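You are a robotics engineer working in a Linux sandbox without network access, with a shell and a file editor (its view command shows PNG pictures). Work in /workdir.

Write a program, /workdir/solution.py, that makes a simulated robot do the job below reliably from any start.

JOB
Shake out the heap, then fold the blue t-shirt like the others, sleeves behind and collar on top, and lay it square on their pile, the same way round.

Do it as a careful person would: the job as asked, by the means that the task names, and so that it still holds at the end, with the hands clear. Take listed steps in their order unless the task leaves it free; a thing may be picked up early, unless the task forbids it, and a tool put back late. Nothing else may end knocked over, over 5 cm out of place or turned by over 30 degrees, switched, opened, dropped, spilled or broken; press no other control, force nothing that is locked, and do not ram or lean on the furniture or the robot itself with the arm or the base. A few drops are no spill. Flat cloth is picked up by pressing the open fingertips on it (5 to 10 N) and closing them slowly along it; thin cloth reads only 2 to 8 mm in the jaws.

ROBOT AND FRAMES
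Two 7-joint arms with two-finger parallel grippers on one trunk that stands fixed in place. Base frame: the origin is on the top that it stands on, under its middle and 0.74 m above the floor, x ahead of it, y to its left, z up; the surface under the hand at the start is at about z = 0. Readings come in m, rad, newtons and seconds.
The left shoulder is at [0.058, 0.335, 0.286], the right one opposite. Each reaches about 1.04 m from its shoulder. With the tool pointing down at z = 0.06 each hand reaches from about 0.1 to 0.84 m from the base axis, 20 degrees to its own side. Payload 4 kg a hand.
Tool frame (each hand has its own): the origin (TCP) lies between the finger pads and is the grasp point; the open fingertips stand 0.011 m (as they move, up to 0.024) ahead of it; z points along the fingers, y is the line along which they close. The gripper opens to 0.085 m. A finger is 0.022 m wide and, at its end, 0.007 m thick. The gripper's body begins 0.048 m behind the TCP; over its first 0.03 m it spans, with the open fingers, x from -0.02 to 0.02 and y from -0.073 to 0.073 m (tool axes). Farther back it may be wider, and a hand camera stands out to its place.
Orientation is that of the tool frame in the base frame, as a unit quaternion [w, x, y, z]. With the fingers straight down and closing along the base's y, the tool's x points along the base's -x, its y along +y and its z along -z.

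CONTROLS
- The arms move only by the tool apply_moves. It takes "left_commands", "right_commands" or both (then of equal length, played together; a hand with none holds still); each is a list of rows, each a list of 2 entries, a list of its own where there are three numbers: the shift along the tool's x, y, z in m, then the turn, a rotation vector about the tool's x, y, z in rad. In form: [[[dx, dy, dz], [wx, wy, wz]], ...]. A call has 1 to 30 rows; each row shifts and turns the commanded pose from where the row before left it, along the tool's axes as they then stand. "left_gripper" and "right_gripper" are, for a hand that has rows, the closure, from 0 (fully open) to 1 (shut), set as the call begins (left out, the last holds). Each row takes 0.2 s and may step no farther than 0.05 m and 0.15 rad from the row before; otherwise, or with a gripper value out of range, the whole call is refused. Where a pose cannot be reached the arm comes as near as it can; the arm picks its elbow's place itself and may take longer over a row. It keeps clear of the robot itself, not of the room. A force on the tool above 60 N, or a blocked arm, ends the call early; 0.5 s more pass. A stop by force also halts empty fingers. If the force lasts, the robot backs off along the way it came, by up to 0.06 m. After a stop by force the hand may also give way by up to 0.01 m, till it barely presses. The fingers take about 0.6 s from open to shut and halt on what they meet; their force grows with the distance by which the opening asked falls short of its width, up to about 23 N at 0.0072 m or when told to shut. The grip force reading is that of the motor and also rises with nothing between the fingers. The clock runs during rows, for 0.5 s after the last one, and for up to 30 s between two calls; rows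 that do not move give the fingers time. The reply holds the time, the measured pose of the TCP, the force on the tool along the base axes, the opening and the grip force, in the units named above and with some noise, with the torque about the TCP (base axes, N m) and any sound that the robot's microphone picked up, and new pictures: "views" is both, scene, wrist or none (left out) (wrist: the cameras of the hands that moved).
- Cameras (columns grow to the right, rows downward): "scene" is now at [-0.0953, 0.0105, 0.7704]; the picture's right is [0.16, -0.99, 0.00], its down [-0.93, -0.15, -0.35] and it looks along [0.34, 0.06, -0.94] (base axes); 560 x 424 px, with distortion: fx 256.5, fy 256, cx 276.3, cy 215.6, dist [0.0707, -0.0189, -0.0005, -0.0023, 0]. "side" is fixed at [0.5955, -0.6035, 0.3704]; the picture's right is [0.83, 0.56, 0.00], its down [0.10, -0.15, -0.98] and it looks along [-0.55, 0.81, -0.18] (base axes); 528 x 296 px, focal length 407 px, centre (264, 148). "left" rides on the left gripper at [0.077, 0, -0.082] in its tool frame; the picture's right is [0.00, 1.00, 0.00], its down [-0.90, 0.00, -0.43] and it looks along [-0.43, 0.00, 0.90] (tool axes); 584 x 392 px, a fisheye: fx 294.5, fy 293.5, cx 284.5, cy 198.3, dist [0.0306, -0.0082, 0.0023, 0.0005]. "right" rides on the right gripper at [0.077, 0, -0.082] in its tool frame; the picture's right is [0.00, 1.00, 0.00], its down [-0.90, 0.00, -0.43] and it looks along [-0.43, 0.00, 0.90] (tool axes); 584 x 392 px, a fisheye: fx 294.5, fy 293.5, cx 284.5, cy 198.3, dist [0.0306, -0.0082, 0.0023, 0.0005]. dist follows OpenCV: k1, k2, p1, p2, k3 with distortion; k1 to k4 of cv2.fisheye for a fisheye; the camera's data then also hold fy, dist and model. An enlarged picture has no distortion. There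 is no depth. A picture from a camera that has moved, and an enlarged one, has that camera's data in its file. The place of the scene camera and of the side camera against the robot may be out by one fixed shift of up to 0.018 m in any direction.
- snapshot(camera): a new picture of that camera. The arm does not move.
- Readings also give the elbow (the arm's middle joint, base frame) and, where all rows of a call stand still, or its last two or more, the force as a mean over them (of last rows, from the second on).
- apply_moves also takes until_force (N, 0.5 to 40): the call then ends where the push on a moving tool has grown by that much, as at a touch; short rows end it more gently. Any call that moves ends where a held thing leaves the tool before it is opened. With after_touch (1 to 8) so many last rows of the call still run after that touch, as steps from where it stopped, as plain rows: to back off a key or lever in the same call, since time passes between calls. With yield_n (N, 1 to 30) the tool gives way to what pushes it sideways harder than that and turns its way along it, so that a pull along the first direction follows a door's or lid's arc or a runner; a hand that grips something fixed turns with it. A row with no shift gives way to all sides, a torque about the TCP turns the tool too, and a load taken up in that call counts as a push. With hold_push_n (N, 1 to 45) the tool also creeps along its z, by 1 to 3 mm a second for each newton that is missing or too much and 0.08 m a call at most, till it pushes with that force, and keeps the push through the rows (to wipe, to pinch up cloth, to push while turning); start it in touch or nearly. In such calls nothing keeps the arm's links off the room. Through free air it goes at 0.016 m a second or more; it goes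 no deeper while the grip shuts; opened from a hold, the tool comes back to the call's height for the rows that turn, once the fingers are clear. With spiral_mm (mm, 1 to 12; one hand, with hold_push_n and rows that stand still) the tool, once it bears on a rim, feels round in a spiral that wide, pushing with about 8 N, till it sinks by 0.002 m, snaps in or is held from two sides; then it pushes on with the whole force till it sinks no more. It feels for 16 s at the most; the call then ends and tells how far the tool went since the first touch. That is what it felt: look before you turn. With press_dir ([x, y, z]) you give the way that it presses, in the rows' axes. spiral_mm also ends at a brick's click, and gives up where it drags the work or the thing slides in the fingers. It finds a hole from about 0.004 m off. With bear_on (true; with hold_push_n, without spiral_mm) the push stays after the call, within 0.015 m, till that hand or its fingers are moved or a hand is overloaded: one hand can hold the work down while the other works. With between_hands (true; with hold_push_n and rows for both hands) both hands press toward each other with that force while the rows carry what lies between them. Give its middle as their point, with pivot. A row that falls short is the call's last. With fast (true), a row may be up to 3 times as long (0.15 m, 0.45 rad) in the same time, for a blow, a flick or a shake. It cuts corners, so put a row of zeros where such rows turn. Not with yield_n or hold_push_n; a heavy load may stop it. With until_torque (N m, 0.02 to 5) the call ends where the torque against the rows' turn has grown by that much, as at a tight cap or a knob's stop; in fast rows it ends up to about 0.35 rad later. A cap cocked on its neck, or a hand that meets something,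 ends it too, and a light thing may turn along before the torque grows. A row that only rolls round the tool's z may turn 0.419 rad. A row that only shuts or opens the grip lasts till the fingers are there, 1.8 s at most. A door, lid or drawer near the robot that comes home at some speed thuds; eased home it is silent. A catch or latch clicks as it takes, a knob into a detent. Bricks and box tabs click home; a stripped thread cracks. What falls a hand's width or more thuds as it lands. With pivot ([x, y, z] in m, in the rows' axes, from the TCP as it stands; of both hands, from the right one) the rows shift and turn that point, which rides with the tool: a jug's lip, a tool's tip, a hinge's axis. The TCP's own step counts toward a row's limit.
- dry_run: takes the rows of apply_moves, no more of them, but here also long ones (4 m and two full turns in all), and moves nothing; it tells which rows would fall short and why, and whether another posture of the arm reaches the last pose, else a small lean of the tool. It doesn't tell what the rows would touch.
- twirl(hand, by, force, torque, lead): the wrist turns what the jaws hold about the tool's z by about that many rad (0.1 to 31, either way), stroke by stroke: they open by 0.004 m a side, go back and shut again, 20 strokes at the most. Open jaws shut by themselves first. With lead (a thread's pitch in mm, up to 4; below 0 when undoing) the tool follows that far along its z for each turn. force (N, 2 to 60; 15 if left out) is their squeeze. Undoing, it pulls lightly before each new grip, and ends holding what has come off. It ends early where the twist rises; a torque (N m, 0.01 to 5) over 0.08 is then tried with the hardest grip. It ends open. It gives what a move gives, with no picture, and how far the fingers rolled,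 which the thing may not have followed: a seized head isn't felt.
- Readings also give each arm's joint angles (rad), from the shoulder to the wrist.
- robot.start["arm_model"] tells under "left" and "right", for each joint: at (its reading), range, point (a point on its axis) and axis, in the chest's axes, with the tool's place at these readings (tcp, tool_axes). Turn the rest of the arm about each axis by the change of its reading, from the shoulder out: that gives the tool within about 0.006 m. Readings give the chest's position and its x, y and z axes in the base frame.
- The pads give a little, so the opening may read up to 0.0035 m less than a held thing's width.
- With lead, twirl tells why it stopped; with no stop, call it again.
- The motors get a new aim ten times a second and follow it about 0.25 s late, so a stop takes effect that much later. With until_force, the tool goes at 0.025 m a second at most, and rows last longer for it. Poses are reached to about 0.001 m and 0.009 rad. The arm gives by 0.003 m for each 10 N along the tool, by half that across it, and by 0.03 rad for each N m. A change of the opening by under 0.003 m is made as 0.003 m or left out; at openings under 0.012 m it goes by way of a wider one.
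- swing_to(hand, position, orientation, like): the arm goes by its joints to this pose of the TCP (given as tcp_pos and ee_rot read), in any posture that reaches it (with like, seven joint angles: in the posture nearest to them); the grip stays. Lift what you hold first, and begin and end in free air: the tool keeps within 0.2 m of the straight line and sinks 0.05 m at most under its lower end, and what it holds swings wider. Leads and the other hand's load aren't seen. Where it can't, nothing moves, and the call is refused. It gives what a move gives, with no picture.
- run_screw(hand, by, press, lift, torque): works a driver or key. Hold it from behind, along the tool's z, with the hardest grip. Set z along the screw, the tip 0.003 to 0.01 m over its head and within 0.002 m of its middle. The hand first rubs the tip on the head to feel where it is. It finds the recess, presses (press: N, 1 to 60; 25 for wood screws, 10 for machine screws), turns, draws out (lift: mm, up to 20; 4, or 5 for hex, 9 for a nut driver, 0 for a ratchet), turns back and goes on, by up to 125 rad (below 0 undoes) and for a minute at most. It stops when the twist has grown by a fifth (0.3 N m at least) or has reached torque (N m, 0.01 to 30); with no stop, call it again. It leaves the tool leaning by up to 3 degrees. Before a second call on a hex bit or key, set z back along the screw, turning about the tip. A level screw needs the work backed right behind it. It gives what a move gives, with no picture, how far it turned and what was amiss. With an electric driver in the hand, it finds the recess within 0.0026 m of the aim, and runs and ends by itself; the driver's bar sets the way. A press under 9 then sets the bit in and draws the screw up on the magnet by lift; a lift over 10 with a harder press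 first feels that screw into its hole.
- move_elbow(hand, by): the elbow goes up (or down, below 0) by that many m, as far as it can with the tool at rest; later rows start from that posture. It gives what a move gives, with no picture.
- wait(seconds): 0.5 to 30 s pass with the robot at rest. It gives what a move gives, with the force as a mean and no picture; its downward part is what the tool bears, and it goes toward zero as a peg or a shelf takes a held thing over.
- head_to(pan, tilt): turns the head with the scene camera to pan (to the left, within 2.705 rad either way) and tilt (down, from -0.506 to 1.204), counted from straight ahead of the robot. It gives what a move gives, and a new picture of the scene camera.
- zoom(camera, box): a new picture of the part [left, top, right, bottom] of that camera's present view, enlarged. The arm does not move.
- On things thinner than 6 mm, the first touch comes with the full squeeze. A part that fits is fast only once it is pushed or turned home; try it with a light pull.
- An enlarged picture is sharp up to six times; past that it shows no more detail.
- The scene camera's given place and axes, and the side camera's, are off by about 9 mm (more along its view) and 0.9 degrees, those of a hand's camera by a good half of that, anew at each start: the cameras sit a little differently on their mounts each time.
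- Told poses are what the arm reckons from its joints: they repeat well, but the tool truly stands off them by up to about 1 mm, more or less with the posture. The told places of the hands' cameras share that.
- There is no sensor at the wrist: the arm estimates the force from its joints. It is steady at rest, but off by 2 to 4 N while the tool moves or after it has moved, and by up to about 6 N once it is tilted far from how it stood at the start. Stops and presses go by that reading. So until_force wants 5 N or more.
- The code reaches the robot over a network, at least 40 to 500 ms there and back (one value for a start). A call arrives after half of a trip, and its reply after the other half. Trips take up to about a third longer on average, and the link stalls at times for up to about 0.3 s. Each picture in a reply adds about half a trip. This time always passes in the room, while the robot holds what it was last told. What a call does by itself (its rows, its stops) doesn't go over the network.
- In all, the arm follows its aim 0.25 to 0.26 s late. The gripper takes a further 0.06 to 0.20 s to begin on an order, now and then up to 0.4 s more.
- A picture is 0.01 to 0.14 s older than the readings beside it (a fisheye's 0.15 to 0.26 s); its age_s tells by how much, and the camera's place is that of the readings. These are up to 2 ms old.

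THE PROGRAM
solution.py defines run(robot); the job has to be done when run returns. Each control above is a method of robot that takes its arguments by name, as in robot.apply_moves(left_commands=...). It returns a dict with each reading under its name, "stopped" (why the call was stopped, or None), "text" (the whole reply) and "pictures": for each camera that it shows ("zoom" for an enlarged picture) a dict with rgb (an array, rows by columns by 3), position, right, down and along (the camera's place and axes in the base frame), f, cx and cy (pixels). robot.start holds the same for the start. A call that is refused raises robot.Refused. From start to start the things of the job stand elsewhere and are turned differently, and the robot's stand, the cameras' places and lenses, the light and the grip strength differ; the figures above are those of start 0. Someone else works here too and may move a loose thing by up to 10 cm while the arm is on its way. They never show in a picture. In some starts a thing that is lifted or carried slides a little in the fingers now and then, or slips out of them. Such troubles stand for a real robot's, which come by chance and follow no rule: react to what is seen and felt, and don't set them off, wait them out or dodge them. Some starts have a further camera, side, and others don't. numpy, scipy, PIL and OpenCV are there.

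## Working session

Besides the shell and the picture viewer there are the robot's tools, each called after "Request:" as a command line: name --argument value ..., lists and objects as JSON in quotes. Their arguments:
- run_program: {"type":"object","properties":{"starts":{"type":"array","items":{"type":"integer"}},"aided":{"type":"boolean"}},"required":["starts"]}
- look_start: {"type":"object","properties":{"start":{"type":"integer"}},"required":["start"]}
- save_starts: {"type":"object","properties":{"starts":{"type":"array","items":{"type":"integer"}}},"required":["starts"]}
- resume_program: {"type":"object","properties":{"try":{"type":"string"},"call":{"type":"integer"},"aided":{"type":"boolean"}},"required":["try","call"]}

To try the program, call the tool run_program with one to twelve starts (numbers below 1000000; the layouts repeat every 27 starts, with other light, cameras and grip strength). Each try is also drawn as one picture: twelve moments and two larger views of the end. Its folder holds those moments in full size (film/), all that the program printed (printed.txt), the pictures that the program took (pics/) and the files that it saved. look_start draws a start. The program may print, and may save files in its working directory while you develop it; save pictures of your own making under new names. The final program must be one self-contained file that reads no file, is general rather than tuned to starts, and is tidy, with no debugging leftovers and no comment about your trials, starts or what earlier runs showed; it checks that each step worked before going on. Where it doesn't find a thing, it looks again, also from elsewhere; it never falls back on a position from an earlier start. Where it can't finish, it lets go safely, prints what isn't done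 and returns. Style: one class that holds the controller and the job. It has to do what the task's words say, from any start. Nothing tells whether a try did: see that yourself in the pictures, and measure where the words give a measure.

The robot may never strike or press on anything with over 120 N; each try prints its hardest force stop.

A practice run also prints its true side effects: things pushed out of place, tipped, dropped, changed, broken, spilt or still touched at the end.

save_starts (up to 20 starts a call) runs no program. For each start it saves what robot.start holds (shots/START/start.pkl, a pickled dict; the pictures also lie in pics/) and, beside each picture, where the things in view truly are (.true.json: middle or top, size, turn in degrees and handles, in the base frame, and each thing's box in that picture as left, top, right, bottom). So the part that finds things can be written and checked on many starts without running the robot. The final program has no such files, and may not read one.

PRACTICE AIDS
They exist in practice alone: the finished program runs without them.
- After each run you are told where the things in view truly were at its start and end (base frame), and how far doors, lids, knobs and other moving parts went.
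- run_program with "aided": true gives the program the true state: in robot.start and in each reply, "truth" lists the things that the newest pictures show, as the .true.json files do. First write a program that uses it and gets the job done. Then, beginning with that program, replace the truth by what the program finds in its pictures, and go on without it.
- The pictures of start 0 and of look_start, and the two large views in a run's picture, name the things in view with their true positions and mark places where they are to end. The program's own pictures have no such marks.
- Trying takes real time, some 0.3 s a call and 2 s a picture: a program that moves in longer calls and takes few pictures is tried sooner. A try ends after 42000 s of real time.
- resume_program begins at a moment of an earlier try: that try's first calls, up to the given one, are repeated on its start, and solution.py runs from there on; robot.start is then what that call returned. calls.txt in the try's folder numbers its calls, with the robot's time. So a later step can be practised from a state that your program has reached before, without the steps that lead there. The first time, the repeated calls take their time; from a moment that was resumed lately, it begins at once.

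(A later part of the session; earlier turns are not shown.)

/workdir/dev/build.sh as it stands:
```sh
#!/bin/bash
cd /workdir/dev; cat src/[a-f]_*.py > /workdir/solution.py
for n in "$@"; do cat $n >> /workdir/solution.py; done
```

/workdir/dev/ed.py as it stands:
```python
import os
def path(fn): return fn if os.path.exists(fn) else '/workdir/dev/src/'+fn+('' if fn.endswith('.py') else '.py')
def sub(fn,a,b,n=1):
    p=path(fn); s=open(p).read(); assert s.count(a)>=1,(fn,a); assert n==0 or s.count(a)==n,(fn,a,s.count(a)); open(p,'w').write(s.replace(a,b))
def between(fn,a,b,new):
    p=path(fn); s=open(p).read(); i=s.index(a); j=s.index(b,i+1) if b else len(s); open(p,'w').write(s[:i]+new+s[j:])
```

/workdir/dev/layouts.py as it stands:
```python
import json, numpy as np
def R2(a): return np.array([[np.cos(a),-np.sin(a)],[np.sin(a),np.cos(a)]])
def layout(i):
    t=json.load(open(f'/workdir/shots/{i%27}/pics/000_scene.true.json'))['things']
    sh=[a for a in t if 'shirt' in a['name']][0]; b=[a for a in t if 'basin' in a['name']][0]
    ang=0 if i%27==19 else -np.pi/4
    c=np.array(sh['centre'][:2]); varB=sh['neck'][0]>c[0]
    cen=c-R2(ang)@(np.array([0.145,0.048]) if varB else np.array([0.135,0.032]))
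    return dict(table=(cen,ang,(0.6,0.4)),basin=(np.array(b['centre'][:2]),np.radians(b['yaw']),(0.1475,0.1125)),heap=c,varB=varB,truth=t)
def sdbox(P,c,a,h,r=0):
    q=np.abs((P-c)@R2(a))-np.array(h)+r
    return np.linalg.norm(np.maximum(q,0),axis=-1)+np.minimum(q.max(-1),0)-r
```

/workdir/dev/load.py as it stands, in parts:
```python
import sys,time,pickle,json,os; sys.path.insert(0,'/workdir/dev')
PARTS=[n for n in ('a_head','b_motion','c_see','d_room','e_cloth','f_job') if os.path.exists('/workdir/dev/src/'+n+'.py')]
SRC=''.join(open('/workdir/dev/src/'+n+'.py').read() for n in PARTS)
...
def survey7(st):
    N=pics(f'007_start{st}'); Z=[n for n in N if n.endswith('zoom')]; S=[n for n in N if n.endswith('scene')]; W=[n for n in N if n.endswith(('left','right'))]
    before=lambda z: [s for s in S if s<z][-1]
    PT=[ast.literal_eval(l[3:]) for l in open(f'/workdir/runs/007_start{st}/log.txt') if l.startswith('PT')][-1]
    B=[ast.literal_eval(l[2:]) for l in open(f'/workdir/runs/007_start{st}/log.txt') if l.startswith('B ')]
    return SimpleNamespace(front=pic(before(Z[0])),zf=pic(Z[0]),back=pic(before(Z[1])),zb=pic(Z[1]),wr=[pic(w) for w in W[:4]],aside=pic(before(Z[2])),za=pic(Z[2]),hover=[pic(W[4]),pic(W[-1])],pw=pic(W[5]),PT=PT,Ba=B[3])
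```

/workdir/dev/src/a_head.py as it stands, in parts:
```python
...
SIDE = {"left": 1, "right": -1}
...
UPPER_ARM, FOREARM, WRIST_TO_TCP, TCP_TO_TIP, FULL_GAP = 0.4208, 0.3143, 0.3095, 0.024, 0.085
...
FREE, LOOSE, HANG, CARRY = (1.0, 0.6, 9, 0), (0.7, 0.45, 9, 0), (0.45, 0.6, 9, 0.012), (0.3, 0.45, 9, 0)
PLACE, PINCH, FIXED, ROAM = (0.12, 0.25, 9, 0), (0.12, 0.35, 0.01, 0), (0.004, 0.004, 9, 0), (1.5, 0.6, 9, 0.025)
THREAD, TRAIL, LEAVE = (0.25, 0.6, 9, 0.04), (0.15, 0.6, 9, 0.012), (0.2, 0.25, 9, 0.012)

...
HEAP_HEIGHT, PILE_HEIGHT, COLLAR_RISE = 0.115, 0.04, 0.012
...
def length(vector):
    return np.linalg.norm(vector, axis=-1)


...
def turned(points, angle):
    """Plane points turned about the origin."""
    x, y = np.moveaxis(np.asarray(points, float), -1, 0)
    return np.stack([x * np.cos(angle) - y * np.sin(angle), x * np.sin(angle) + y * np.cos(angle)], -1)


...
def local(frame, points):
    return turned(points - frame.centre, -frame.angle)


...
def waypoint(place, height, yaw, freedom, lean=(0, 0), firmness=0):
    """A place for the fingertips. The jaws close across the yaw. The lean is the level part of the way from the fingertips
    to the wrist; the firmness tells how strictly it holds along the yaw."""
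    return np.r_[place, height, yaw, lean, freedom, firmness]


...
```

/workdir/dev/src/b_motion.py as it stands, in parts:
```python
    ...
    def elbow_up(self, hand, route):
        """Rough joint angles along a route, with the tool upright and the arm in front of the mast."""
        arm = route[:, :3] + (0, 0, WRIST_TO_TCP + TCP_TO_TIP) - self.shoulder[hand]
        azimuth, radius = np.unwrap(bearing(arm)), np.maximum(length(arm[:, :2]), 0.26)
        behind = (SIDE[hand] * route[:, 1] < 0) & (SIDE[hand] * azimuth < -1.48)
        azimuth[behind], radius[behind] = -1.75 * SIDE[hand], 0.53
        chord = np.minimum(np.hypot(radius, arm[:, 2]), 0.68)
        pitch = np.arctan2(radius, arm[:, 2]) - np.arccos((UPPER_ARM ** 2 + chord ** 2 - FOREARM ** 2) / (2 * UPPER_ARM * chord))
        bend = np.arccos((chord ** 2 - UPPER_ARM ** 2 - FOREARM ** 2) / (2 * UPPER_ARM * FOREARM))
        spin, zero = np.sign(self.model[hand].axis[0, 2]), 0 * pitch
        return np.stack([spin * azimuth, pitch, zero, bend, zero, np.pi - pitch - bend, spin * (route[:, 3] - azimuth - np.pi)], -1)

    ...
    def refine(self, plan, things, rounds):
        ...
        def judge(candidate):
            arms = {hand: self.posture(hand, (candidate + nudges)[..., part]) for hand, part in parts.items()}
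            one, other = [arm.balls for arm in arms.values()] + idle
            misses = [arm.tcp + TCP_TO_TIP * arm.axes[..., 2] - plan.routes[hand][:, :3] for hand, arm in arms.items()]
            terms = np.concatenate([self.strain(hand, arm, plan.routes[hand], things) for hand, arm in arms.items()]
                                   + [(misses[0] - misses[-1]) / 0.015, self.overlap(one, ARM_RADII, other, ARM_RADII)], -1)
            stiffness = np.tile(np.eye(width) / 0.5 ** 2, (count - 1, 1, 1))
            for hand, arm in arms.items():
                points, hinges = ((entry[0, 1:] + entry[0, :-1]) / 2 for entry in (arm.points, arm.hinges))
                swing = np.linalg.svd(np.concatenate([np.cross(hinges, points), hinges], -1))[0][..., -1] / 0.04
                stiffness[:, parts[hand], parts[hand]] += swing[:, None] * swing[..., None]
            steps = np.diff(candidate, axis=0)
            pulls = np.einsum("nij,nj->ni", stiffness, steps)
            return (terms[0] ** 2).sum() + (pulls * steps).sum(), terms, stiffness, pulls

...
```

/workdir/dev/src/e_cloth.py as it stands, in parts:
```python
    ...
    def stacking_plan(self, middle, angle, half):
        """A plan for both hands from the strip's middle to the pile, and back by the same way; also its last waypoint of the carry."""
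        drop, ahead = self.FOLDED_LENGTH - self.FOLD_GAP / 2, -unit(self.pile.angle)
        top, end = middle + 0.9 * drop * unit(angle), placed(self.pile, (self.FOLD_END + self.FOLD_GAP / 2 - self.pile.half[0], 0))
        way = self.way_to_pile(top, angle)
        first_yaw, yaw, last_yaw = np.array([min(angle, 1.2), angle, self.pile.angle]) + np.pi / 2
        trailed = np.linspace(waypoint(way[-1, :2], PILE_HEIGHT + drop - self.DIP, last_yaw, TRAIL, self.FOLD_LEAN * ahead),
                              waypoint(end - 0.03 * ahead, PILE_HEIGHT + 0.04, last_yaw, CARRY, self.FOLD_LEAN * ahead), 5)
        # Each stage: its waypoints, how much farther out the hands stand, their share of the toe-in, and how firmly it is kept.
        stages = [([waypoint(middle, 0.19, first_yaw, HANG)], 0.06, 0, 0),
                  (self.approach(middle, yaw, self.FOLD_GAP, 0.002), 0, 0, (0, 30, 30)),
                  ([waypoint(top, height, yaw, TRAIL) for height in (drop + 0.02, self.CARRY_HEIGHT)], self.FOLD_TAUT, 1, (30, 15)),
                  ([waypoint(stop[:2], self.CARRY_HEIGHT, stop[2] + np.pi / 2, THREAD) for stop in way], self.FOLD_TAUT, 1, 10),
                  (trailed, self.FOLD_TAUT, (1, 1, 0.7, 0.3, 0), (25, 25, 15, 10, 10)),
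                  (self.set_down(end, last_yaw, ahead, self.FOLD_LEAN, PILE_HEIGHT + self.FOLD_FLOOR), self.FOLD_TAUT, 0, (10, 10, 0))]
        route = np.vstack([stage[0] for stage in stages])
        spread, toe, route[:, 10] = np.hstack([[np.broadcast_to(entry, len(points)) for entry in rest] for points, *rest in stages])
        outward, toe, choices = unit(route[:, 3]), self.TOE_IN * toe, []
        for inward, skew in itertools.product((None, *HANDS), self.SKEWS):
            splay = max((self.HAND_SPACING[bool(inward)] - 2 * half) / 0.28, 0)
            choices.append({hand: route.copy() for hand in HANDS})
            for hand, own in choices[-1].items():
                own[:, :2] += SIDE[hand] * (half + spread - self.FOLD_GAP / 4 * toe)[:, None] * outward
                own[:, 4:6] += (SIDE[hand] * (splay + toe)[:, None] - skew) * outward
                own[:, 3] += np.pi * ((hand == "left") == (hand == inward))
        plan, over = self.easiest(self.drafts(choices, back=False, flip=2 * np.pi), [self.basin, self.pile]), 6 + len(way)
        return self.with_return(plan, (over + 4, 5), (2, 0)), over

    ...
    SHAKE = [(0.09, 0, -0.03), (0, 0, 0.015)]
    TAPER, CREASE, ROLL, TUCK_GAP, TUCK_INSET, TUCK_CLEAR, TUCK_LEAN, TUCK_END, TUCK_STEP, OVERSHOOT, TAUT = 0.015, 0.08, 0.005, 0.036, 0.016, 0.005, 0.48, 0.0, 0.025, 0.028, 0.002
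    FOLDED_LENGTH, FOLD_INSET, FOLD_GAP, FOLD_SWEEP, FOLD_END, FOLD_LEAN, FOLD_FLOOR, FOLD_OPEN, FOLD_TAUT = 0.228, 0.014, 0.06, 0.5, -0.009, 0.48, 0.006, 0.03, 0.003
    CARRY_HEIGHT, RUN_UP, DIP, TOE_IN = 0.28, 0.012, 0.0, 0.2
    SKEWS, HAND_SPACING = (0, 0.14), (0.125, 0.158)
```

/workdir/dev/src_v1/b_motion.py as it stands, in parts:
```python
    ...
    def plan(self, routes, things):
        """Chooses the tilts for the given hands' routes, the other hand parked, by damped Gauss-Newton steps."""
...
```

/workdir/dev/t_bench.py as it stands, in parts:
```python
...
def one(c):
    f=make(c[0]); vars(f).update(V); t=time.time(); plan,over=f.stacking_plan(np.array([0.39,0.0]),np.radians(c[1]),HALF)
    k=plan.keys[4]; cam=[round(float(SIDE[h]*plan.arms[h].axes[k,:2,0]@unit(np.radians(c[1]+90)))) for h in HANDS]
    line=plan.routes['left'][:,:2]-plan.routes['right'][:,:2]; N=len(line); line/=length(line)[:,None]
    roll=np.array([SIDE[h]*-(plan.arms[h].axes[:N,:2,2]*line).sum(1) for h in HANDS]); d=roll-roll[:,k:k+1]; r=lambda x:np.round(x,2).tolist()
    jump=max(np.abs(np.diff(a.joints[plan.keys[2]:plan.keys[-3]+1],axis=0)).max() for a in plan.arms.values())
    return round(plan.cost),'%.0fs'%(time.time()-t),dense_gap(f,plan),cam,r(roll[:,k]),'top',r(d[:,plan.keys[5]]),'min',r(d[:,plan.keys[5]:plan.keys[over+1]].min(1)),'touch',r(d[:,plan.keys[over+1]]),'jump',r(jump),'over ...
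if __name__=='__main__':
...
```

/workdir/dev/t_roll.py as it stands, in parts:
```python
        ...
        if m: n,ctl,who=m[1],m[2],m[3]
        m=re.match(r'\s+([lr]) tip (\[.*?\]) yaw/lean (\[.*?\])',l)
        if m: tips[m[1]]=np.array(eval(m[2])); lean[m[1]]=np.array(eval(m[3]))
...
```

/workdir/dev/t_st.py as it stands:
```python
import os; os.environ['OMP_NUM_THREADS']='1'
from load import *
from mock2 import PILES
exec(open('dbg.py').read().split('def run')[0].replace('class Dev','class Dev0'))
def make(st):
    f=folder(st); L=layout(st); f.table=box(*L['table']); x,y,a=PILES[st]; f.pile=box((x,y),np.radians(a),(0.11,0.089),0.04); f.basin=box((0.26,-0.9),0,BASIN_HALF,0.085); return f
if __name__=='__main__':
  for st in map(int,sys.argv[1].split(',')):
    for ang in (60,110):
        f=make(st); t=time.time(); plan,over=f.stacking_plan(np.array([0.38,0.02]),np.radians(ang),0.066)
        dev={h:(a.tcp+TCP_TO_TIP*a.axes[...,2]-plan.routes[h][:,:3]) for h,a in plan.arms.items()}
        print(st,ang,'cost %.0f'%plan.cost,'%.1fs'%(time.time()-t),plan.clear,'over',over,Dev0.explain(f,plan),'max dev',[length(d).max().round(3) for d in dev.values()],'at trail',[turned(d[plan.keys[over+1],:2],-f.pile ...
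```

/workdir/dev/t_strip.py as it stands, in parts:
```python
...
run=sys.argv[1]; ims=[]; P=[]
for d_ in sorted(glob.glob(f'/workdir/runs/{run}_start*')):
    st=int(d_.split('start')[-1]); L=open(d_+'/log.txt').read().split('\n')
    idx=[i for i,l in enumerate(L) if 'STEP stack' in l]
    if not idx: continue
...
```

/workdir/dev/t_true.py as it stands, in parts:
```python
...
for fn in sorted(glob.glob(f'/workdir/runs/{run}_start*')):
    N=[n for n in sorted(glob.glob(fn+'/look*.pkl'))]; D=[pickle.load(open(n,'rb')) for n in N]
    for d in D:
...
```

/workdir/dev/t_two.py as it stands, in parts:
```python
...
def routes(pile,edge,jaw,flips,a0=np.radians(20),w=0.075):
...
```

```bash
cd /workdir/dev; export OMP_NUM_THREADS=1; PYTHONPATH=. python3 - <<'E'
from ed import *
sub('b_motion','behind = (SIDE[hand] * route[:, 1] < 0) & (SIDE[hand] * azimuth < -1.48)','behind = (SIDE[hand] * route[route[:, 0] < 0.1, 1].sum() < 0) & (SIDE[hand] * azimuth < -1.48)')
sub('b_motion','(misses[0] - misses[-1]) / 0.015','(misses[0] - misses[-1]) / 0.007')
sub('a_head','(0.15, 0.6, 9, 0.012), (0.2','(0.15, 0.6, 9, 0.006), (0.2')
sub('e_cloth','(25, 25, 15, 10, 10)','(14, 14, 10, 10, 10)')
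sub('t_bench.py',"'jump',r(jump),","'dev',[(1000*turned((a.tcp[i]+TCP_TO_TIP*a.axes[i,:,2]-plan.routes[h][i,:3])[:2],-f.pile.angle)).round().astype(int).tolist() for i in [plan.keys[over+1]] for h,a in plan.arms.items()],")
E
./build.sh; python3 t_bench.py 0.061 "dict(TOE_IN=0.25)" | cut -c1-330
```

```text
(8, 75) 88 6s (0.005, 11) [1, -1] [0.15, 0.15] top [0.23, 0.23] min [0.07, 0.06] touch [0.04, 0.01] dev [[-5, -1], [-7, 3]] over 10 {'ltoe': '16@11', 'rlean': '8@10', 'rtoe': '19@11', 'smooth': 23}
(8, 124) 92 5s (0.005, 12) [1, -1] [0.15, 0.15] top [0.23, 0.23] min [0.06, 0.07] touch [0.03, 0.02] dev [[-5, -1], [-7, 3]] over 12 {'ltoe': '17@13', 'rlean': '7@12', 'rtoe': '18@13', 'rsteep': '4@13', 'smooth': 25}
(10, 75) 58 5s (0.007, 10) [1, -1] [0.15, 0.15] top [0.23, 0.23] min [0.09, 0.14] touch [0.1, 0.08] dev [[-4, 0], [-6, 4]] over 10 {'ltoe': '7@11', 'rlean': '6@10', 'rtoe': '6@11', 'smooth': 22}
(10, 124) 58 6s (0.007, 12) [1, -1] [0.15, 0.15] top [0.23, 0.23] min [0.08, 0.14] touch [0.1, 0.08] dev [[-4, 0], [-6, 4]] over 12 {'ltoe': '7@13', 'rlean': '7@12', 'rtoe': '6@13', 'smooth': 23}
(12, 75) 89 6s (0.005, 10) [1, -1] [0.15, 0.15] top [0.23, 0.23] min [0.07, 0.09] touch [0.12, -0.04] dev [[-5, 7], [-7, 15]] over 10 {'ltoe': '6@10', 'rpos': '7@11', 'rlean': '7@10', 'rtoe': '25@11', 'arms': '3@11', 'smooth': 23}
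(12, 124) 89 5s (0.005, 12) [1, -1] [0.15, 0.15] top [0.23, 0.23] min [0.07, 0.09] touch [0.12, -0.04] dev [[-5, 7], [-7, 15]] over 12 {'ltoe': '6@12', 'rpos': '7@13', 'rlean': '7@12', 'rtoe': '25@13', 'arms': '3@13', 'smooth': 23}
(21, 75) 119 6s (0.005, 11) [1, -1] [0.15, 0.15] top [0.23, 0.23] min [0.06, 0.01] touch [0.05, -0.07] dev [[-5, 1], [-6, 7]] over 10 {'lpos': '4@10', 'ltoe': '12@11', 'rpos': '7@12', 'rlean': '9@10', 'rtoe': '44@11', 'smooth': 24}
(21, 124) 118 6s (0.005, 13) [1, -1] [0.15, 0.15] top [0.23, 0.23] min [0.06, 0.01] touch [0.05, -0.07] dev [[-5, 2], [-6, 7]] over 12 {'lpos': '4@12', 'ltoe': '12@13', 'rpos': '7@14', 'rlean': '9@12', 'rtoe': '44@13', 'smooth': 24}
(0, 75) 61 5s (0.004, 12) [1, -1] [0.01, 0.29] top [0.23, 0.23] min [0.13, 0.2] touch [0.16, 0.17] dev [[-6, 5], [-10, 9]] over 11 {'ltoe': '4@11', 'rlean': '10@18', 'smooth': 23}
(0, 124) 67 6s (0.004, 14) [1, -1] [0.01, 0.29] top [0.23, 0.22] min [0.14, 0.18] touch [0.16, 0.15] dev [[-7, 4], [-10, 8]] over 13 {'ltoe': '4@14', 'rlean': '13@20', 'rtoe': '5@14', 'smooth': 26}
(4, 75) 85 6s (0.0, 24) [1, -1] [0.01, 0.29] top [0.23, 0.23] min [0.1, 0.19] touch [0.17, 0.05] dev [[-9, 11], [-15, 20]] over 11 {'lpos': '4@12', 'ltoe': '4@11', 'rpos': '10@12', 'rlean': '6@18', 'rtoe': '10@12', 'arms': '6@12', 'smooth': 26}
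(4, 124) 98 5s (-0.003, 14) [1, -1] [0.01, 0.29] top [0.23, 0.21] min [0.08, 0.18] touch [0.15, 0.09] dev [[-8, 13], [-13, 23]] over 13 {'lpos': '5@14', 'ltoe': '5@13', 'rpos': '12@14', 'rlean': '8@20', 'rtoe': '9@14', 'ryaw': '4@14', 'arms': '9@14', 'smooth': 30}
(19, 75) 52 4s (0.006, 10) [-1, 1] [-0.0, 0.28] top [0.24, 0.23] min [0.16, 0.19] touch [0.22, 0.19] dev [[-1, 1], [-1, 2]] over 10 {'llean': '6@17', 'rlean': '14@17', 'smooth': 19}
(19, 124) 54 4s (0.006, 12) [-1, 1] [-0.0, 0.28] top [0.24, 0.23] min [0.16, 0.18] touch [0.22, 0.18] dev [[-1, 1], [-1, 2]] over 12 {'llean': '4@19', 'rlean': '14@19', 'smooth': 21}
(3, 75) 51 4s (0.009, 11) [-1, 1] [-0.0, 0.28] top [0.24, 0.23] min [0.2, 0.21] touch [0.21, 0.21] dev [[-4, 0], [-6, 1]] over 10 {'rlean': '19@17', 'smooth': 18}
(3, 124) 49 5s (0.007, 13) [1, -1] [0.15, 0.15] top [0.23, 0.23] min [0.21, 0.21] touch [0.19, 0.2] dev [[-2, 1], [-3, 2]] over 12 {'rlean': '15@19', 'smooth': 21}
(9, 75) 55 3s (0.003, 9) [1, -1] [0.15, 0.15] top [0.23, 0.23] min [0.19, 0.21] touch [0.2, 0.22] dev [[-1, 1], [-2, 2]] over 9 {'llean': '4@16', 'rlean': '17@16', 'smooth': 19}
(9, 124) 55 4s (0.003, 11) [1, -1] [0.15, 0.15] top [0.23, 0.23] min [0.2, 0.21] touch [0.21, 0.22] dev [[-1, 1], [-2, 2]] over 11 {'rlean': '18@18', 'smooth': 20}
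(13, 75) 50 5s (0.009, 3) [1, -1] [0.15, 0.15] top [0.23, 0.23] min [0.21, 0.22] touch [0.22, 0.23] dev [[0, 0], [0, 0]] over 10 {'rlean': '18@17', 'smooth': 20}
(13, 124) 60 3s (0.01, 3) [1, -1] [0.15, 0.15] top [0.23, 0.23] min [0.22, 0.2] touch [0.23, 0.23] dev [[0, 0], [1, 0]] over 12 {'rlean': '27@19', 'smooth': 21}
sum 1448 53s
```

```bash
cd /workdir/dev; export OMP_NUM_THREADS=1; cat > t_trail.py <<'E'
from load import *
import re
run=sys.argv[1]
for d_ in sorted(glob.glob(f'/workdir/runs/{run}_start*')):
    st=int(d_.split('start')[-1]); L=open(d_+'/log.txt').read().split('\n')
    if len(sys.argv)>2 and str(st) not in sys.argv[2]: continue
    idx=[i for i,l in enumerate(L) if 'STEP stack' in l]
    if not idx: continue
    p=pickle.load(open(sorted(glob.glob(d_+'/look*.pkl'))[-1],'rb'))['pile']; print(st,L[0][:80],'pile',p.centre.round(2),round(np.degrees(p.angle)))
    tips={}; lean={}
    for l in L[idx[0]:]:
        if 'ONPILE' in l: break
        m=re.match(r'\s+([lr]) tip (\[.*?\]) yaw/lean (\[.*?\])',l)
        if m: tips[m[1]]=np.array(eval(m[2])); lean[m[1]]=turned(eval(m[3])[1:],-p.angle)
        if l.startswith('     T ') and len(tips)==2:
            c,n,_,_=eval(l[7:]); P=np.array(c+[n]); q=lambda x:str((1000*np.r_[local(p,x[:2]),x[2]]).round().astype(int).tolist()).replace(' ','')
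            if length(tips['l'][:2]-p.centre)<0.2: print('   ',q(tips['l']),q(tips['r']),lean['l'].round(2),lean['r'].round(2),'hem',q(P[0]),q(P[1]),'sl',q(P[2]),q(P[3]),'neck',q(P[4]))
E
python3 t_trail.py 016
```

```text
162 {'CREASE': 0.09, 'FOLD_INSET': 0.036} pile [-0.15  0.43] 14
    [-43,-61,281] [-12,-164,282] [-0.05  0.22] [ 0.08 -0.22] hem [-28,-61,90] [-6,-163,100] sl [9,-93,140] [-12,-122,150] neck [31,-83,90]
    [110,59,281] [110,-47,282] [-0.17  0.06] [-0.23 -0.37] hem [115,80,90] [100,-34,99] sl [140,20,139] [112,0,144] neck [149,22,87]
    [110,59,281] [110,-47,282] [-0.17  0.06] [-0.23 -0.37] hem [107,80,89] [91,-34,99] sl [135,20,138] [107,1,143] neck [142,22,86]
    [110,59,281] [110,-47,282] [-0.17  0.06] [-0.23 -0.37] hem [107,80,89] [91,-34,99] sl [134,19,138] [106,0,143] neck [142,22,86]
    [117,58,238] [113,-47,240] [-0.4   0.06] [-0.31 -0.33] hem [117,78,46] [118,-49,56] sl [137,21,95] [109,-1,102] neck [139,25,46]
    [-15,53,120] [-14,-55,120] [-0.16  0.  ] [ 0.05 -0.55] hem [103,82,18] [104,-47,51] sl [101,11,50] [68,1,46] neck [119,14,4]
    [-90,55,59] [-91,-54,59] [-0.22 -0.02] [ 0.2  -0.49] hem [87,76,46] [62,-53,60] sl [53,9,58] [37,-7,48] neck [101,10,43]
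    [-119,53,72] [-119,-56,70] [-0.22 -0.02] [ 0.23 -0.41] hem [85,73,45] [58,-54,63] sl [51,9,61] [36,-7,49] neck [96,6,43]
163 {'CREASE': 0.087, 'FOLD_INSET': 0.042} pile [-0.13  0.45] 44
    [-108,-34,280] [-103,-131,279] [-0.01  0.22] [ 0.03 -0.32] hem [-111,-12,89] [-101,-130,76] sl [-90,-79,164] [-116,-91,159] neck [-52,-77,93]
    [117,45,280] [117,-51,278] [-0.09 -0.02] [-0.49 -0.43] hem [106,95,94] [122,-31,74] sl [132,12,160] [100,2,153] neck [158,3,92]
    [117,45,280] [117,-51,278] [-0.09 -0.02] [-0.49 -0.43] hem [110,95,94] [122,-31,74] sl [134,12,160] [102,3,153] neck [161,2,93]
    [117,45,280] [117,-51,278] [-0.09 -0.02] [-0.49 -0.43] hem [110,96,94] [120,-30,74] sl [133,12,160] [101,2,153] neck [159,2,93]
    [120,49,238] [119,-48,238] [-0.18 -0.06] [-0.55 -0.38] hem [115,102,51] [132,-41,36] sl [139,15,119] [106,9,106] neck [157,3,52]
    [-15,47,119] [-17,-49,120] [-0.18 -0.03] [-0.34 -0.61] hem [105,103,18] [131,-49,34] sl [77,25,60] [77,7,47] neck [140,-6,27]
    [-90,48,59] [-90,-48,59] [-0.32  0.1 ] [-0.17 -0.59] hem [75,114,29] [101,-51,61] sl [27,29,54] [35,6,49] neck [100,0,48]
    [-120,46,72] [-120,-50,70] [-0.34  0.06] [-0.13 -0.6 ] hem [75,114,28] [99,-52,65] sl [27,29,54] [35,6,48] neck [98,-3,50]
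165 {'CREASE': 0.09, 'FOLD_INSET': 0.028} pile [-0.16  0.24] 60
    [20,-65,279] [35,-195,279] [-0.05  0.13] [ 0.04 -0.14] hem [5,-85,97] [8,-182,99] sl [18,-163,132] [0,-115,140] neck [42,-128,82]
    [111,71,278] [113,-60,279] [-0.18  0.14] [-0.27 -0.2 ] hem [93,52,95] [87,-37,99] sl [98,-22,135] [83,22,139] neck [121,3,82]
    [111,71,278] [113,-60,279] [-0.18  0.14] [-0.27 -0.2 ] hem [101,52,95] [95,-37,97] sl [106,-23,134] [90,21,138] neck [130,4,82]
    [111,71,278] [113,-60,279] [-0.18  0.14] [-0.27 -0.2 ] hem [103,52,95] [97,-37,97] sl [106,-23,134] [91,22,137] neck [131,5,82]
    [117,69,237] [114,-61,238] [-0.36  0.18] [-0.36 -0.14] hem [112,48,54] [103,-51,54] sl [110,-33,91] [99,21,98] neck [136,2,43]
    [-14,66,120] [-15,-65,120] [-0.37  0.2 ] [-0.1 -0.3] hem [105,48,46] [90,-57,51] sl [70,-37,47] [64,20,51] neck [126,2,6]
    [-91,65,59] [-90,-66,58] [-0.36  0.17] [ 0.11 -0.33] hem [82,49,54] [47,-57,57] sl [41,-30,48] [49,16,47] neck [100,1,43]
    [-117,65,72] [-115,-68,71] [-0.36  0.12] [ 0.17 -0.36] hem [82,49,53] [48,-57,58] sl [42,-29,48] [49,16,47] neck [100,1,43]
166 {'CREASE': 0.09, 'FOLD_INSET': 0.036} pile [-0.1   0.45] 16
    [-119,-80,281] [-84,-188,277] [-0.01  0.18] [ 0.08 -0.2 ] hem [-135,-63,92] [-86,-235,84] sl [-118,-142,142] [-127,-129,158] neck [-70,-116,83]
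    [105,77,281] [106,-34,279] [-0.22  0.01] [-0.46 -0.47] hem [88,114,94] [102,-53,79] sl [91,22,143] [82,40,156] neck [139,31,87]
    [105,77,281] [106,-34,279] [-0.22  0.01] [-0.46 -0.47] hem [91,115,94] [106,-53,79] sl [93,21,143] [84,39,156] neck [142,32,87]
    [112,66,238] [104,-38,241] [-0.49  0.07] [-0.58 -0.38] hem [109,84,46] [115,-81,45] sl [106,6,101] [103,25,112] neck [156,7,50]
    [45,61,176] [42,-54,175] [-0.46  0.07] [-0.38 -0.48] hem [96,100,10] [103,-78,33] sl [59,3,46] [47,21,49] neck [124,11,6]
    [-17,58,121] [-17,-59,120] [-0.39  0.02] [-0.21 -0.47] hem [99,101,9] [102,-82,30] sl [59,3,46] [46,20,46] neck [129,10,7]
    [-91,58,58] [-90,-58,59] [-0.38  0.01] [-0.09 -0.39] hem [84,101,35] [77,-91,46] sl [29,7,50] [19,15,47] neck [102,5,44]
    [-119,56,71] [-118,-59,71] [-0.36  0.03] [-0.03 -0.4 ] hem [84,101,35] [76,-90,46] sl [28,6,49] [19,15,46] neck [99,1,44]
167 {'CREASE': 0.087, 'FOLD_INSET': 0.042} pile [-0.16  0.23] 29
    [77,-99,280] [140,-173,279] [-0.09  0.11] [ 0.07 -0.07] hem [71,-101,90] [146,-186,87] sl [103,-169,146] [90,-144,153] neck [134,-131,92]
    [118,45,279] [121,-50,278] [-0.19  0.12] [-0.05 -0.25] hem [117,50,89] [113,-47,84] sl [96,-13,145] [101,8,152] neck [143,-6,90]
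    [118,45,279] [121,-50,278] [-0.19  0.12] [-0.05 -0.25] hem [113,51,89] [118,-47,85] sl [96,-14,146] [101,6,152] neck [146,-6,90]
    [123,49,238] [123,-48,237] [-0.39  0.08] [-0.13 -0.2 ] hem [125,60,47] [121,-50,42] sl [106,-11,103] [112,13,110] neck [158,-4,51]
    [-16,48,120] [-16,-47,121] [-0.3   0.11] [ 0.17 -0.2 ] hem [124,61,39] [121,-66,33] sl [61,-15,46] [59,10,47] neck [133,-10,15]
    [-91,48,59] [-91,-49,59] [-0.29  0.12] [ 0.33 -0.13] hem [80,53,61] [79,-64,55] sl [16,-22,47] [17,1,46] neck [92,-15,55]
    [-118,49,71] [-117,-49,71] [-0.26  0.05] [ 0.38 -0.11] hem [81,54,60] [81,-65,54] sl [16,-23,46] [17,1,46] neck [93,-16,51]
170 {'CREASE': 0.09, 'FOLD_INSET': 0.028} pile [-0.14  0.46] 56
    [-122,1,280] [-129,-130,277] [-0.    0.06] [-0.02 -0.23] hem [-100,30,86] [-112,-112,90] sl [-131,-70,140] [-128,-27,141] neck [-89,-57,88]
    [115,60,281] [111,-70,277] [-0.27 -0.07] [-0.62 -0.29] hem [136,107,89] [132,-40,89] sl [115,-7,144] [117,42,139] neck [155,2,93]
    [115,60,281] [111,-70,277] [-0.27 -0.07] [-0.62 -0.29] hem [122,106,87] [119,-41,88] sl [110,-7,144] [114,42,139] neck [148,2,92]
    [115,60,281] [111,-70,277] [-0.27 -0.07] [-0.62 -0.29] hem [122,106,87] [119,-40,88] sl [110,-7,144] [114,42,139] neck [148,2,92]
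    [120,65,239] [120,-65,238] [-0.39 -0.01] [-0.72 -0.22] hem [132,104,43] [130,-45,47] sl [121,-9,103] [122,42,98] neck [159,1,52]
    [-15,66,118] [-14,-66,119] [-0.4  0.1] [-0.52 -0.19] hem [136,96,12] [137,-47,24] sl [93,-6,47] [91,40,49] neck [139,5,17]
    [-90,65,59] [-91,-66,58] [-0.36  0.15] [-0.35 -0.2 ] hem [97,101,51] [91,-53,49] sl [35,-13,47] [38,35,53] neck [96,0,45]
    [-121,65,72] [-120,-66,71] [-0.36  0.09] [-0.3  -0.24] hem [97,101,51] [91,-53,49] sl [35,-13,46] [38,35,53] neck [96,0,45]
173 {'CREASE': 0.09, 'FOLD_INSET': 0.036} pile [-0.23  0.37] 11
    [91,-145,280] [169,-229,279] [-0.16  0.12] [ 0.18 -0.12] hem [55,-118,88] [160,-234,93] sl [136,-211,141] [113,-186,158] neck [157,-159,89]
    [121,56,279] [120,-59,279] [-0.17  0.13] [-0.04 -0.39] hem [118,105,87] [124,-45,94] sl [114,-15,144] [112,15,152] neck [178,1,97]
    [121,56,279] [120,-59,279] [-0.17  0.13] [-0.04 -0.39] hem [116,104,87] [115,-42,94] sl [110,-14,144] [109,16,152] neck [174,2,96]
    [122,58,238] [123,-58,238] [-0.39  0.1 ] [-0.15 -0.37] hem [118,108,45] [121,-41,53] sl [115,-14,103] [113,18,110] neck [174,9,55]
    [-16,57,120] [-16,-59,120] [-0.27  0.12] [ 0.16 -0.33] hem [103,109,11] [107,-57,42] sl [82,-11,58] [70,19,47] neck [127,-2,13]
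    [-92,58,58] [-92,-58,60] [-0.32  0.09] [ 0.26 -0.26] hem [86,120,36] [65,-63,50] sl [37,-11,58] [32,18,46] neck [95,-5,43]
    [-118,57,72] [-117,-60,70] [-0.31  0.08] [ 0.32 -0.27] hem [86,120,35] [65,-63,49] sl [37,-11,57] [32,18,46] neck [95,-5,43]
174 {'CREASE': 0.087, 'FOLD_INSET': 0.042} pile [-0.1   0.44] 43
    [-153,-10,280] [-147,-108,279] [0.   0.21] [ 0.12 -0.31] hem [-173,-8,93] [-156,-125,90] sl [-170,-66,144] [-173,-46,147] neck [-116,-56,88]
    [114,54,281] [111,-44,278] [-0.09  0.03] [-0.52 -0.3 ] hem [94,83,94] [99,-54,87] sl [91,5,147] [89,30,144] neck [132,-2,87]
    [114,54,281] [111,-44,278] [-0.09  0.03] [-0.52 -0.3 ] hem [105,83,94] [116,-57,87] sl [101,4,146] [99,30,142] neck [146,-3,89]
    [114,54,281] [111,-44,278] [-0.09  0.03] [-0.52 -0.3 ] hem [106,83,94] [116,-57,87] sl [102,4,146] [99,30,142] neck [147,-3,89]
    [120,58,238] [114,-41,239] [-0.3   0.13] [-0.65 -0.19] hem [119,78,48] [124,-69,50] sl [109,0,105] [109,27,100] neck [156,-12,52]
    [-16,49,120] [-16,-49,120] [-0.23  0.15] [-0.43 -0.34] hem [116,76,31] [110,-95,24] sl [63,-4,46] [61,23,47] neck [130,-17,13]
    [-91,48,58] [-90,-48,58] [-0.28  0.14] [-0.25 -0.41] hem [88,71,46] [89,-98,46] sl [32,1,46] [24,26,48] neck [99,-12,45]
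    [-120,48,72] [-121,-52,70] [-0.35  0.1 ] [-0.21 -0.42] hem [88,71,45] [89,-98,44] sl [32,1,46] [25,25,48] neck [99,-12,43]
178 {'CREASE': 0.09, 'FOLD_INSET': 0.028} pile [-0.17  0.28] 51
    [0,-96,280] [32,-223,280] [-0.05  0.14] [ 0.07 -0.12] hem [-5,-102,90] [21,-255,90] sl [4,-177,134] [7,-159,152] neck [46,-157,87]
    [109,73,280] [108,-56,279] [-0.2   0.11] [-0.32 -0.21] hem [113,75,90] [99,-79,87] sl [97,-2,134] [112,13,149] neck [147,8,88]
    [109,73,280] [108,-56,279] [-0.2   0.11] [-0.32 -0.21] hem [111,75,89] [98,-78,87] sl [98,-2,134] [111,12,150] neck [145,8,88]
    [109,73,280] [108,-56,279] [-0.2   0.11] [-0.32 -0.21] hem [109,75,89] [97,-78,87] sl [97,-2,135] [111,12,150] neck [144,8,88]
    [117,69,238] [115,-59,238] [-0.41  0.2 ] [-0.45 -0.11] hem [123,61,48] [109,-93,48] sl [104,-9,90] [112,9,110] neck [153,1,48]
    [-14,66,118] [-15,-67,120] [-0.45  0.19] [-0.13 -0.31] hem [122,58,33] [94,-110,11] sl [77,-8,47] [64,3,50] neck [131,2,8]
    [-91,65,58] [-90,-66,58] [-0.39  0.18] [ 0.06 -0.33] hem [81,52,59] [71,-116,8] sl [33,-12,47] [20,-2,49] neck [98,-4,43]
    [-119,65,71] [-117,-67,71] [-0.39  0.17] [ 0.12 -0.29] hem [80,49,57] [70,-115,2] sl [33,-13,47] [20,-2,49] neck [97,-7,43]
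181 {'CREASE': 0.09, 'FOLD_INSET': 0.036} pile [-0.21  0.13] 113
    [24,-110,280] [-37,-209,280] [-0.13  0.1 ] [-0.12 -0.33] hem [35,-109,88] [-29,-205,98] sl [-20,-156,147] [-17,-133,159] neck [15,-172,88]
    [114,58,280] [116,-64,281] [-0.26  0.03] [-0.51 -0.3 ] hem [120,68,86] [121,-52,97] sl [106,-9,149] [98,15,158] neck [144,-10,93]
    [114,58,280] [116,-64,281] [-0.26  0.03] [-0.51 -0.3 ] hem [124,68,86] [128,-54,97] sl [110,-9,148] [101,15,157] neck [150,-10,93]
    [121,59,238] [122,-60,238] [-0.37  0.1 ] [-0.55 -0.25] hem [126,55,44] [136,-55,54] sl [118,-8,104] [108,15,114] neck [157,-10,51]
    [-14,58,118] [-16,-59,120] [-0.31  0.14] [-0.28 -0.28] hem [121,66,24] [125,-62,28] sl [73,-8,46] [61,14,47] neck [131,-8,11]
    [-91,59,59] [-91,-60,58] [-0.1   0.16] [-0.03 -0.27] hem [90,59,50] [81,-62,52] sl [27,-8,55] [13,14,54] neck [92,-12,43]
    [-114,54,75] [-90,-58,74] [-0.49 -0.25] [-0.16 -0.63] hem [89,58,50] [81,-62,52] sl [27,-8,55] [14,14,54] neck [92,-12,43]
    [-116,56,116] [-104,-55,124] [-0.54 -0.36] [-0.03 -0.45] hem [89,58,50] [81,-62,52] sl [27,-8,55] [14,14,54] neck [92,-12,43]
183 {'CREASE': 0.087, 'FOLD_INSET': 0.042} pile [-0.1   0.46] 66
    [-185,11,277] [-190,-86,280] [-0.02  0.13] [ 0.01 -0.4 ] hem [-203,45,89] [-190,-70,95] sl [-208,-46,139] [-217,-33,150] neck [-152,-28,81]
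    [-183,20,277] [-183,-54,280] [-0.02  0.13] [-0.01 -0.42] hem [-197,62,89] [-179,-44,97] sl [-202,-29,137] [-212,-11,145] neck [-144,-7,81]
    [111,52,280] [107,-48,280] [-0.18 -0.02] [-0.82 -0.25] hem [89,102,98] [113,-45,94] sl [96,-6,138] [89,16,147] neck [132,5,88]
    [111,52,280] [107,-48,280] [-0.18 -0.02] [-0.82 -0.25] hem [96,99,96] [123,-48,95] sl [104,-6,137] [96,16,145] neck [141,4,89]
    [111,52,280] [107,-48,280] [-0.18 -0.02] [-0.82 -0.25] hem [99,99,96] [125,-48,95] sl [106,-6,137] [98,15,144] neck [145,3,89]
    [121,51,237] [117,-50,238] [-0.32  0.09] [-0.89 -0.16] hem [116,88,50] [137,-70,55] sl [117,-16,94] [113,8,101] neck [163,-6,50]
    [-15,50,120] [-17,-49,119] [-0.27  0.27] [-0.68 -0.19] hem [92,119,31] [108,-85,22] sl [67,-14,47] [58,8,46] neck [126,-3,4]
    [-90,49,58] [-90,-49,58] [-0.3   0.29] [-0.5  -0.24] hem [56,121,63] [94,-70,48] sl [47,-10,50] [36,3,46] neck [103,9,43]
    [-122,50,72] [-122,-50,70] [-0.37  0.29] [-0.46 -0.23] hem [62,123,55] [94,-70,47] sl [47,-11,49] [36,3,46] neck [103,9,43]
184 {'CREASE': 0.09, 'FOLD_INSET': 0.028} pile [-0.2   0.32] 36
    [21,-117,280] [76,-235,279] [-0.12  0.05] [ 0.15 -0.14] hem [25,-119,92] [71,-265,89] sl [40,-196,154] [28,-179,148] neck [72,-165,83]
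    [117,64,279] [116,-68,279] [-0.18  0.06] [-0.22 -0.34] hem [123,65,92] [109,-73,86] sl [105,-4,160] [103,8,144] neck [146,1,83]
    [117,64,279] [116,-68,279] [-0.18  0.06] [-0.22 -0.34] hem [123,65,92] [105,-72,86] sl [105,-4,160] [104,8,144] neck [144,1,83]
    [117,64,279] [116,-68,279] [-0.18  0.06] [-0.22 -0.34] hem [123,65,92] [106,-72,86] sl [106,-4,160] [105,8,144] neck [145,1,84]
    [119,67,238] [118,-64,240] [-0.39  0.06] [-0.34 -0.29] hem [132,64,51] [113,-80,47] sl [108,-2,119] [110,11,104] neck [154,0,46]
    [-16,65,120] [-16,-65,118] [-0.3   0.16] [ 0.05 -0.4 ] hem [118,76,19] [100,-86,39] sl [61,-3,53] [68,9,47] neck [119,2,3]
    [-91,66,58] [-90,-66,59] [-0.31  0.16] [ 0.2  -0.34] hem [82,75,53] [63,-87,56] sl [12,-1,55] [31,5,50] neck [99,3,43]
    [-118,66,72] [-117,-66,70] [-0.26  0.11] [ 0.26 -0.32] hem [83,73,52] [64,-89,55] sl [11,-1,54] [32,4,50] neck [96,-2,43]
```

```bash
cd /workdir/dev; export OMP_NUM_THREADS=1; PYTHONPATH=. python3 - <<'E'
from ed import *
between('e_cloth','        trailed = np.linspace(','        # Each stage','''        trailed = [waypoint(way[-1, :2] + share * (end - way[-1, :2]), PILE_HEIGHT + height, last_yaw, CARRY if share else TRAIL,
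                            self.FOLD_LEAN * ahead) for share, height in self.TRAILING]
''')
sub('e_cloth','(1, 1, 0.7, 0.3, 0), (14, 14, 10, 10, 10))','self.TOES[:5], (14, 14, 14, 14, 10))')
sub('e_cloth','self.FOLD_TAUT, 0, (10, 10, 0))]','self.FOLD_TAUT, self.TOES[5], (10, 10, 0))]')
sub('e_cloth','CARRY_HEIGHT, RUN_UP, DIP, TOE_IN = 0.28, 0.012, 0.0, 0.2','''CARRY_HEIGHT, RUN_UP, TOE_IN, TOES = 0.27, -0.006, 0.25, (1, 1, 1, 1, 0.8, 0.6)
    TRAILING = ((0, 0.196), (0.35, 0.16), (0.6, 0.12), (0.77, 0.08), (0.9, 0.04))''')
sub('e_cloth','TAPER, CREASE, ROLL, TUCK_GAP, TUCK_INSET, TUCK_CLEAR, TUCK_LEAN, TUCK_END, TUCK_STEP, OVERSHOOT, TAUT = 0.015, 0.08,','TAPER, CREASE, ROLL, TUCK_GAP, TUCK_INSET, TUCK_CLEAR, TUCK_LEAN, TUCK_END, TUCK_STEP, OVERSHOOT, TAUT = 0.01, 0.087,')
sub('e_cloth','= 0.228, 0.014, 0.06,','= 0.228, 0.026, 0.06,')
E
./build.sh; python3 t_bench.py 0.061 "dict()" | cut -c1-330
```

```text
(8, 75) 79 6s (0.005, 24) [1, -1] [0.15, 0.15] top [0.23, 0.23] min [0.08, 0.08] touch [0.05, 0.03] dev [[-4, -1], [-5, 4]] over 10 {'ltoe': '12@11', 'rlean': '7@10', 'rtoe': '14@11', 'smooth': 23}
(8, 124) 77 4s (0.005, 12) [1, -1] [0.15, 0.15] top [0.23, 0.23] min [0.08, 0.08] touch [0.05, 0.03] dev [[-4, 0], [-5, 4]] over 12 {'ltoe': '12@13', 'rlean': '7@12', 'rtoe': '14@13', 'smooth': 24}
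(10, 75) 49 3s (0.007, 10) [1, -1] [0.15, 0.15] top [0.23, 0.23] min [0.11, 0.16] touch [0.11, 0.12] dev [[-3, 0], [-4, 3]] over 10 {'ltoe': '5@11', 'rlean': '6@10', 'smooth': 21}
(10, 124) 50 5s (0.007, 12) [1, -1] [0.15, 0.15] top [0.23, 0.23] min [0.11, 0.16] touch [0.11, 0.12] dev [[-3, 0], [-4, 3]] over 12 {'ltoe': '5@13', 'rlean': '6@12', 'smooth': 22}
(12, 75) 71 4s (0.006, 10) [1, -1] [0.15, 0.15] top [0.23, 0.23] min [0.09, 0.11] touch [0.15, -0.01] dev [[-6, 7], [-9, 13]] over 10 {'ltoe': '4@10', 'rpos': '5@11', 'rlean': '7@10', 'rtoe': '15@11', 'smooth': 22}
(12, 124) 72 4s (0.006, 14) [1, -1] [0.15, 0.15] top [0.23, 0.23] min [0.09, 0.11] touch [0.15, -0.01] dev [[-6, 7], [-9, 13]] over 12 {'ltoe': '4@12', 'rpos': '5@13', 'rlean': '7@12', 'rtoe': '15@13', 'smooth': 23}
(21, 75) 129 4s (0.005, 13) [1, -1] [0.15, 0.15] top [0.23, 0.23] min [0.07, 0.03] touch [0.06, -0.06] dev [[-3, 3], [-3, 9]] over 10 {'llean': '4@16', 'ltoe': '13@11', 'rpos': '6@10', 'rlean': '8@10', 'rtoe': '53@12', 'arms': '4@12', 'smooth': 24}
(21, 124) 114 4s (0.003, 15) [1, -1] [0.15, 0.15] top [0.23, 0.23] min [0.07, 0.03] touch [0.07, -0.06] dev [[-3, 3], [-3, 10]] over 12 {'ltoe': '10@13', 'rpos': '6@12', 'rlean': '9@12', 'rtoe': '43@14', 'arms': '3@14', 'smooth': 25}
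(0, 75) 46 4s (0.006, 11) [1, -1] [0.01, 0.29] top [0.23, 0.22] min [0.21, 0.21] touch [0.2, 0.21] dev [[-2, 1], [-3, 2]] over 11 {'rlean': '8@18', 'smooth': 21}
(0, 124) 53 4s (0.005, 13) [1, -1] [0.01, 0.29] top [0.23, 0.21] min [0.2, 0.18] touch [0.19, 0.21] dev [[-2, 1], [-3, 2]] over 13 {'rlean': '11@20', 'smooth': 24}
(4, 75) 66 4s (0.003, 25) [1, -1] [0.01, 0.29] top [0.23, 0.23] min [0.14, 0.2] touch [0.19, 0.11] dev [[-8, 10], [-13, 16]] over 11 {'rpos': '7@12', 'rlean': '5@18', 'rtoe': '4@12', 'arms': '3@12', 'smooth': 27}
(4, 124) 82 4s (0.003, 13) [1, -1] [0.01, 0.29] top [0.23, 0.22] min [0.15, 0.18] touch [0.15, 0.08] dev [[-8, 9], [-13, 16]] over 13 {'ltoe': '4@14', 'rpos': '7@14', 'rlean': '8@20', 'rtoe': '6@14', 'arms': '4@14', 'smooth': 29}
(19, 75) 52 3s (0.006, 19) [1, -1] [0.15, 0.15] top [0.24, 0.23] min [0.2, 0.2] touch [0.23, 0.22] dev [[0, 0], [0, 0]] over 10 {'llean': '6@17', 'rlean': '11@17', 'smooth': 19}
(19, 124) 49 4s (0.009, 20) [1, -1] [0.15, 0.15] top [0.23, 0.23] min [0.21, 0.21] touch [0.23, 0.22] dev [[0, 0], [0, 0]] over 12 {'llean': '4@19', 'rlean': '10@19', 'smooth': 20}
(3, 75) 46 2s (0.008, 9) [-1, 1] [-0.0, 0.28] top [0.24, 0.23] min [0.19, 0.22] touch [0.22, 0.24] dev [[-1, 0], [-1, 0]] over 9 {'rlean': '19@16', 'smooth': 17}
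(3, 124) 49 2s (0.004, 25) [-1, 1] [-0.0, 0.28] top [0.24, 0.23] min [0.2, 0.19] touch [0.22, 0.23] dev [[-1, 0], [-2, 0]] over 11 {'rlean': '20@18', 'smooth': 20}
(9, 75) 57 3s (0.007, 23) [1, -1] [0.15, 0.15] top [0.23, 0.23] min [0.2, 0.22] touch [0.22, 0.22] dev [[-1, 0], [-1, 1]] over 9 {'llean': '4@16', 'rlean': '18@16', 'smooth': 18}
(9, 124) 57 3s (0.007, 11) [1, -1] [0.15, 0.15] top [0.23, 0.23] min [0.2, 0.21] touch [0.22, 0.21] dev [[-1, 0], [-1, 1]] over 11 {'rlean': '18@18', 'smooth': 18}
(13, 75) 73 3s (0.008, 3) [1, -1] [0.15, 0.15] top [0.23, 0.23] min [0.21, 0.22] touch [0.23, 0.23] dev [[0, 0], [0, 0]] over 10 {'rlean': '40@17', 'smooth': 20}
(13, 124) 81 2s (0.01, 3) [1, -1] [0.15, 0.15] top [0.23, 0.23] min [0.22, 0.21] touch [0.23, 0.24] dev [[0, 0], [0, 0]] over 12 {'rlean': '49@19', 'smooth': 20}
sum 1352 38s
```

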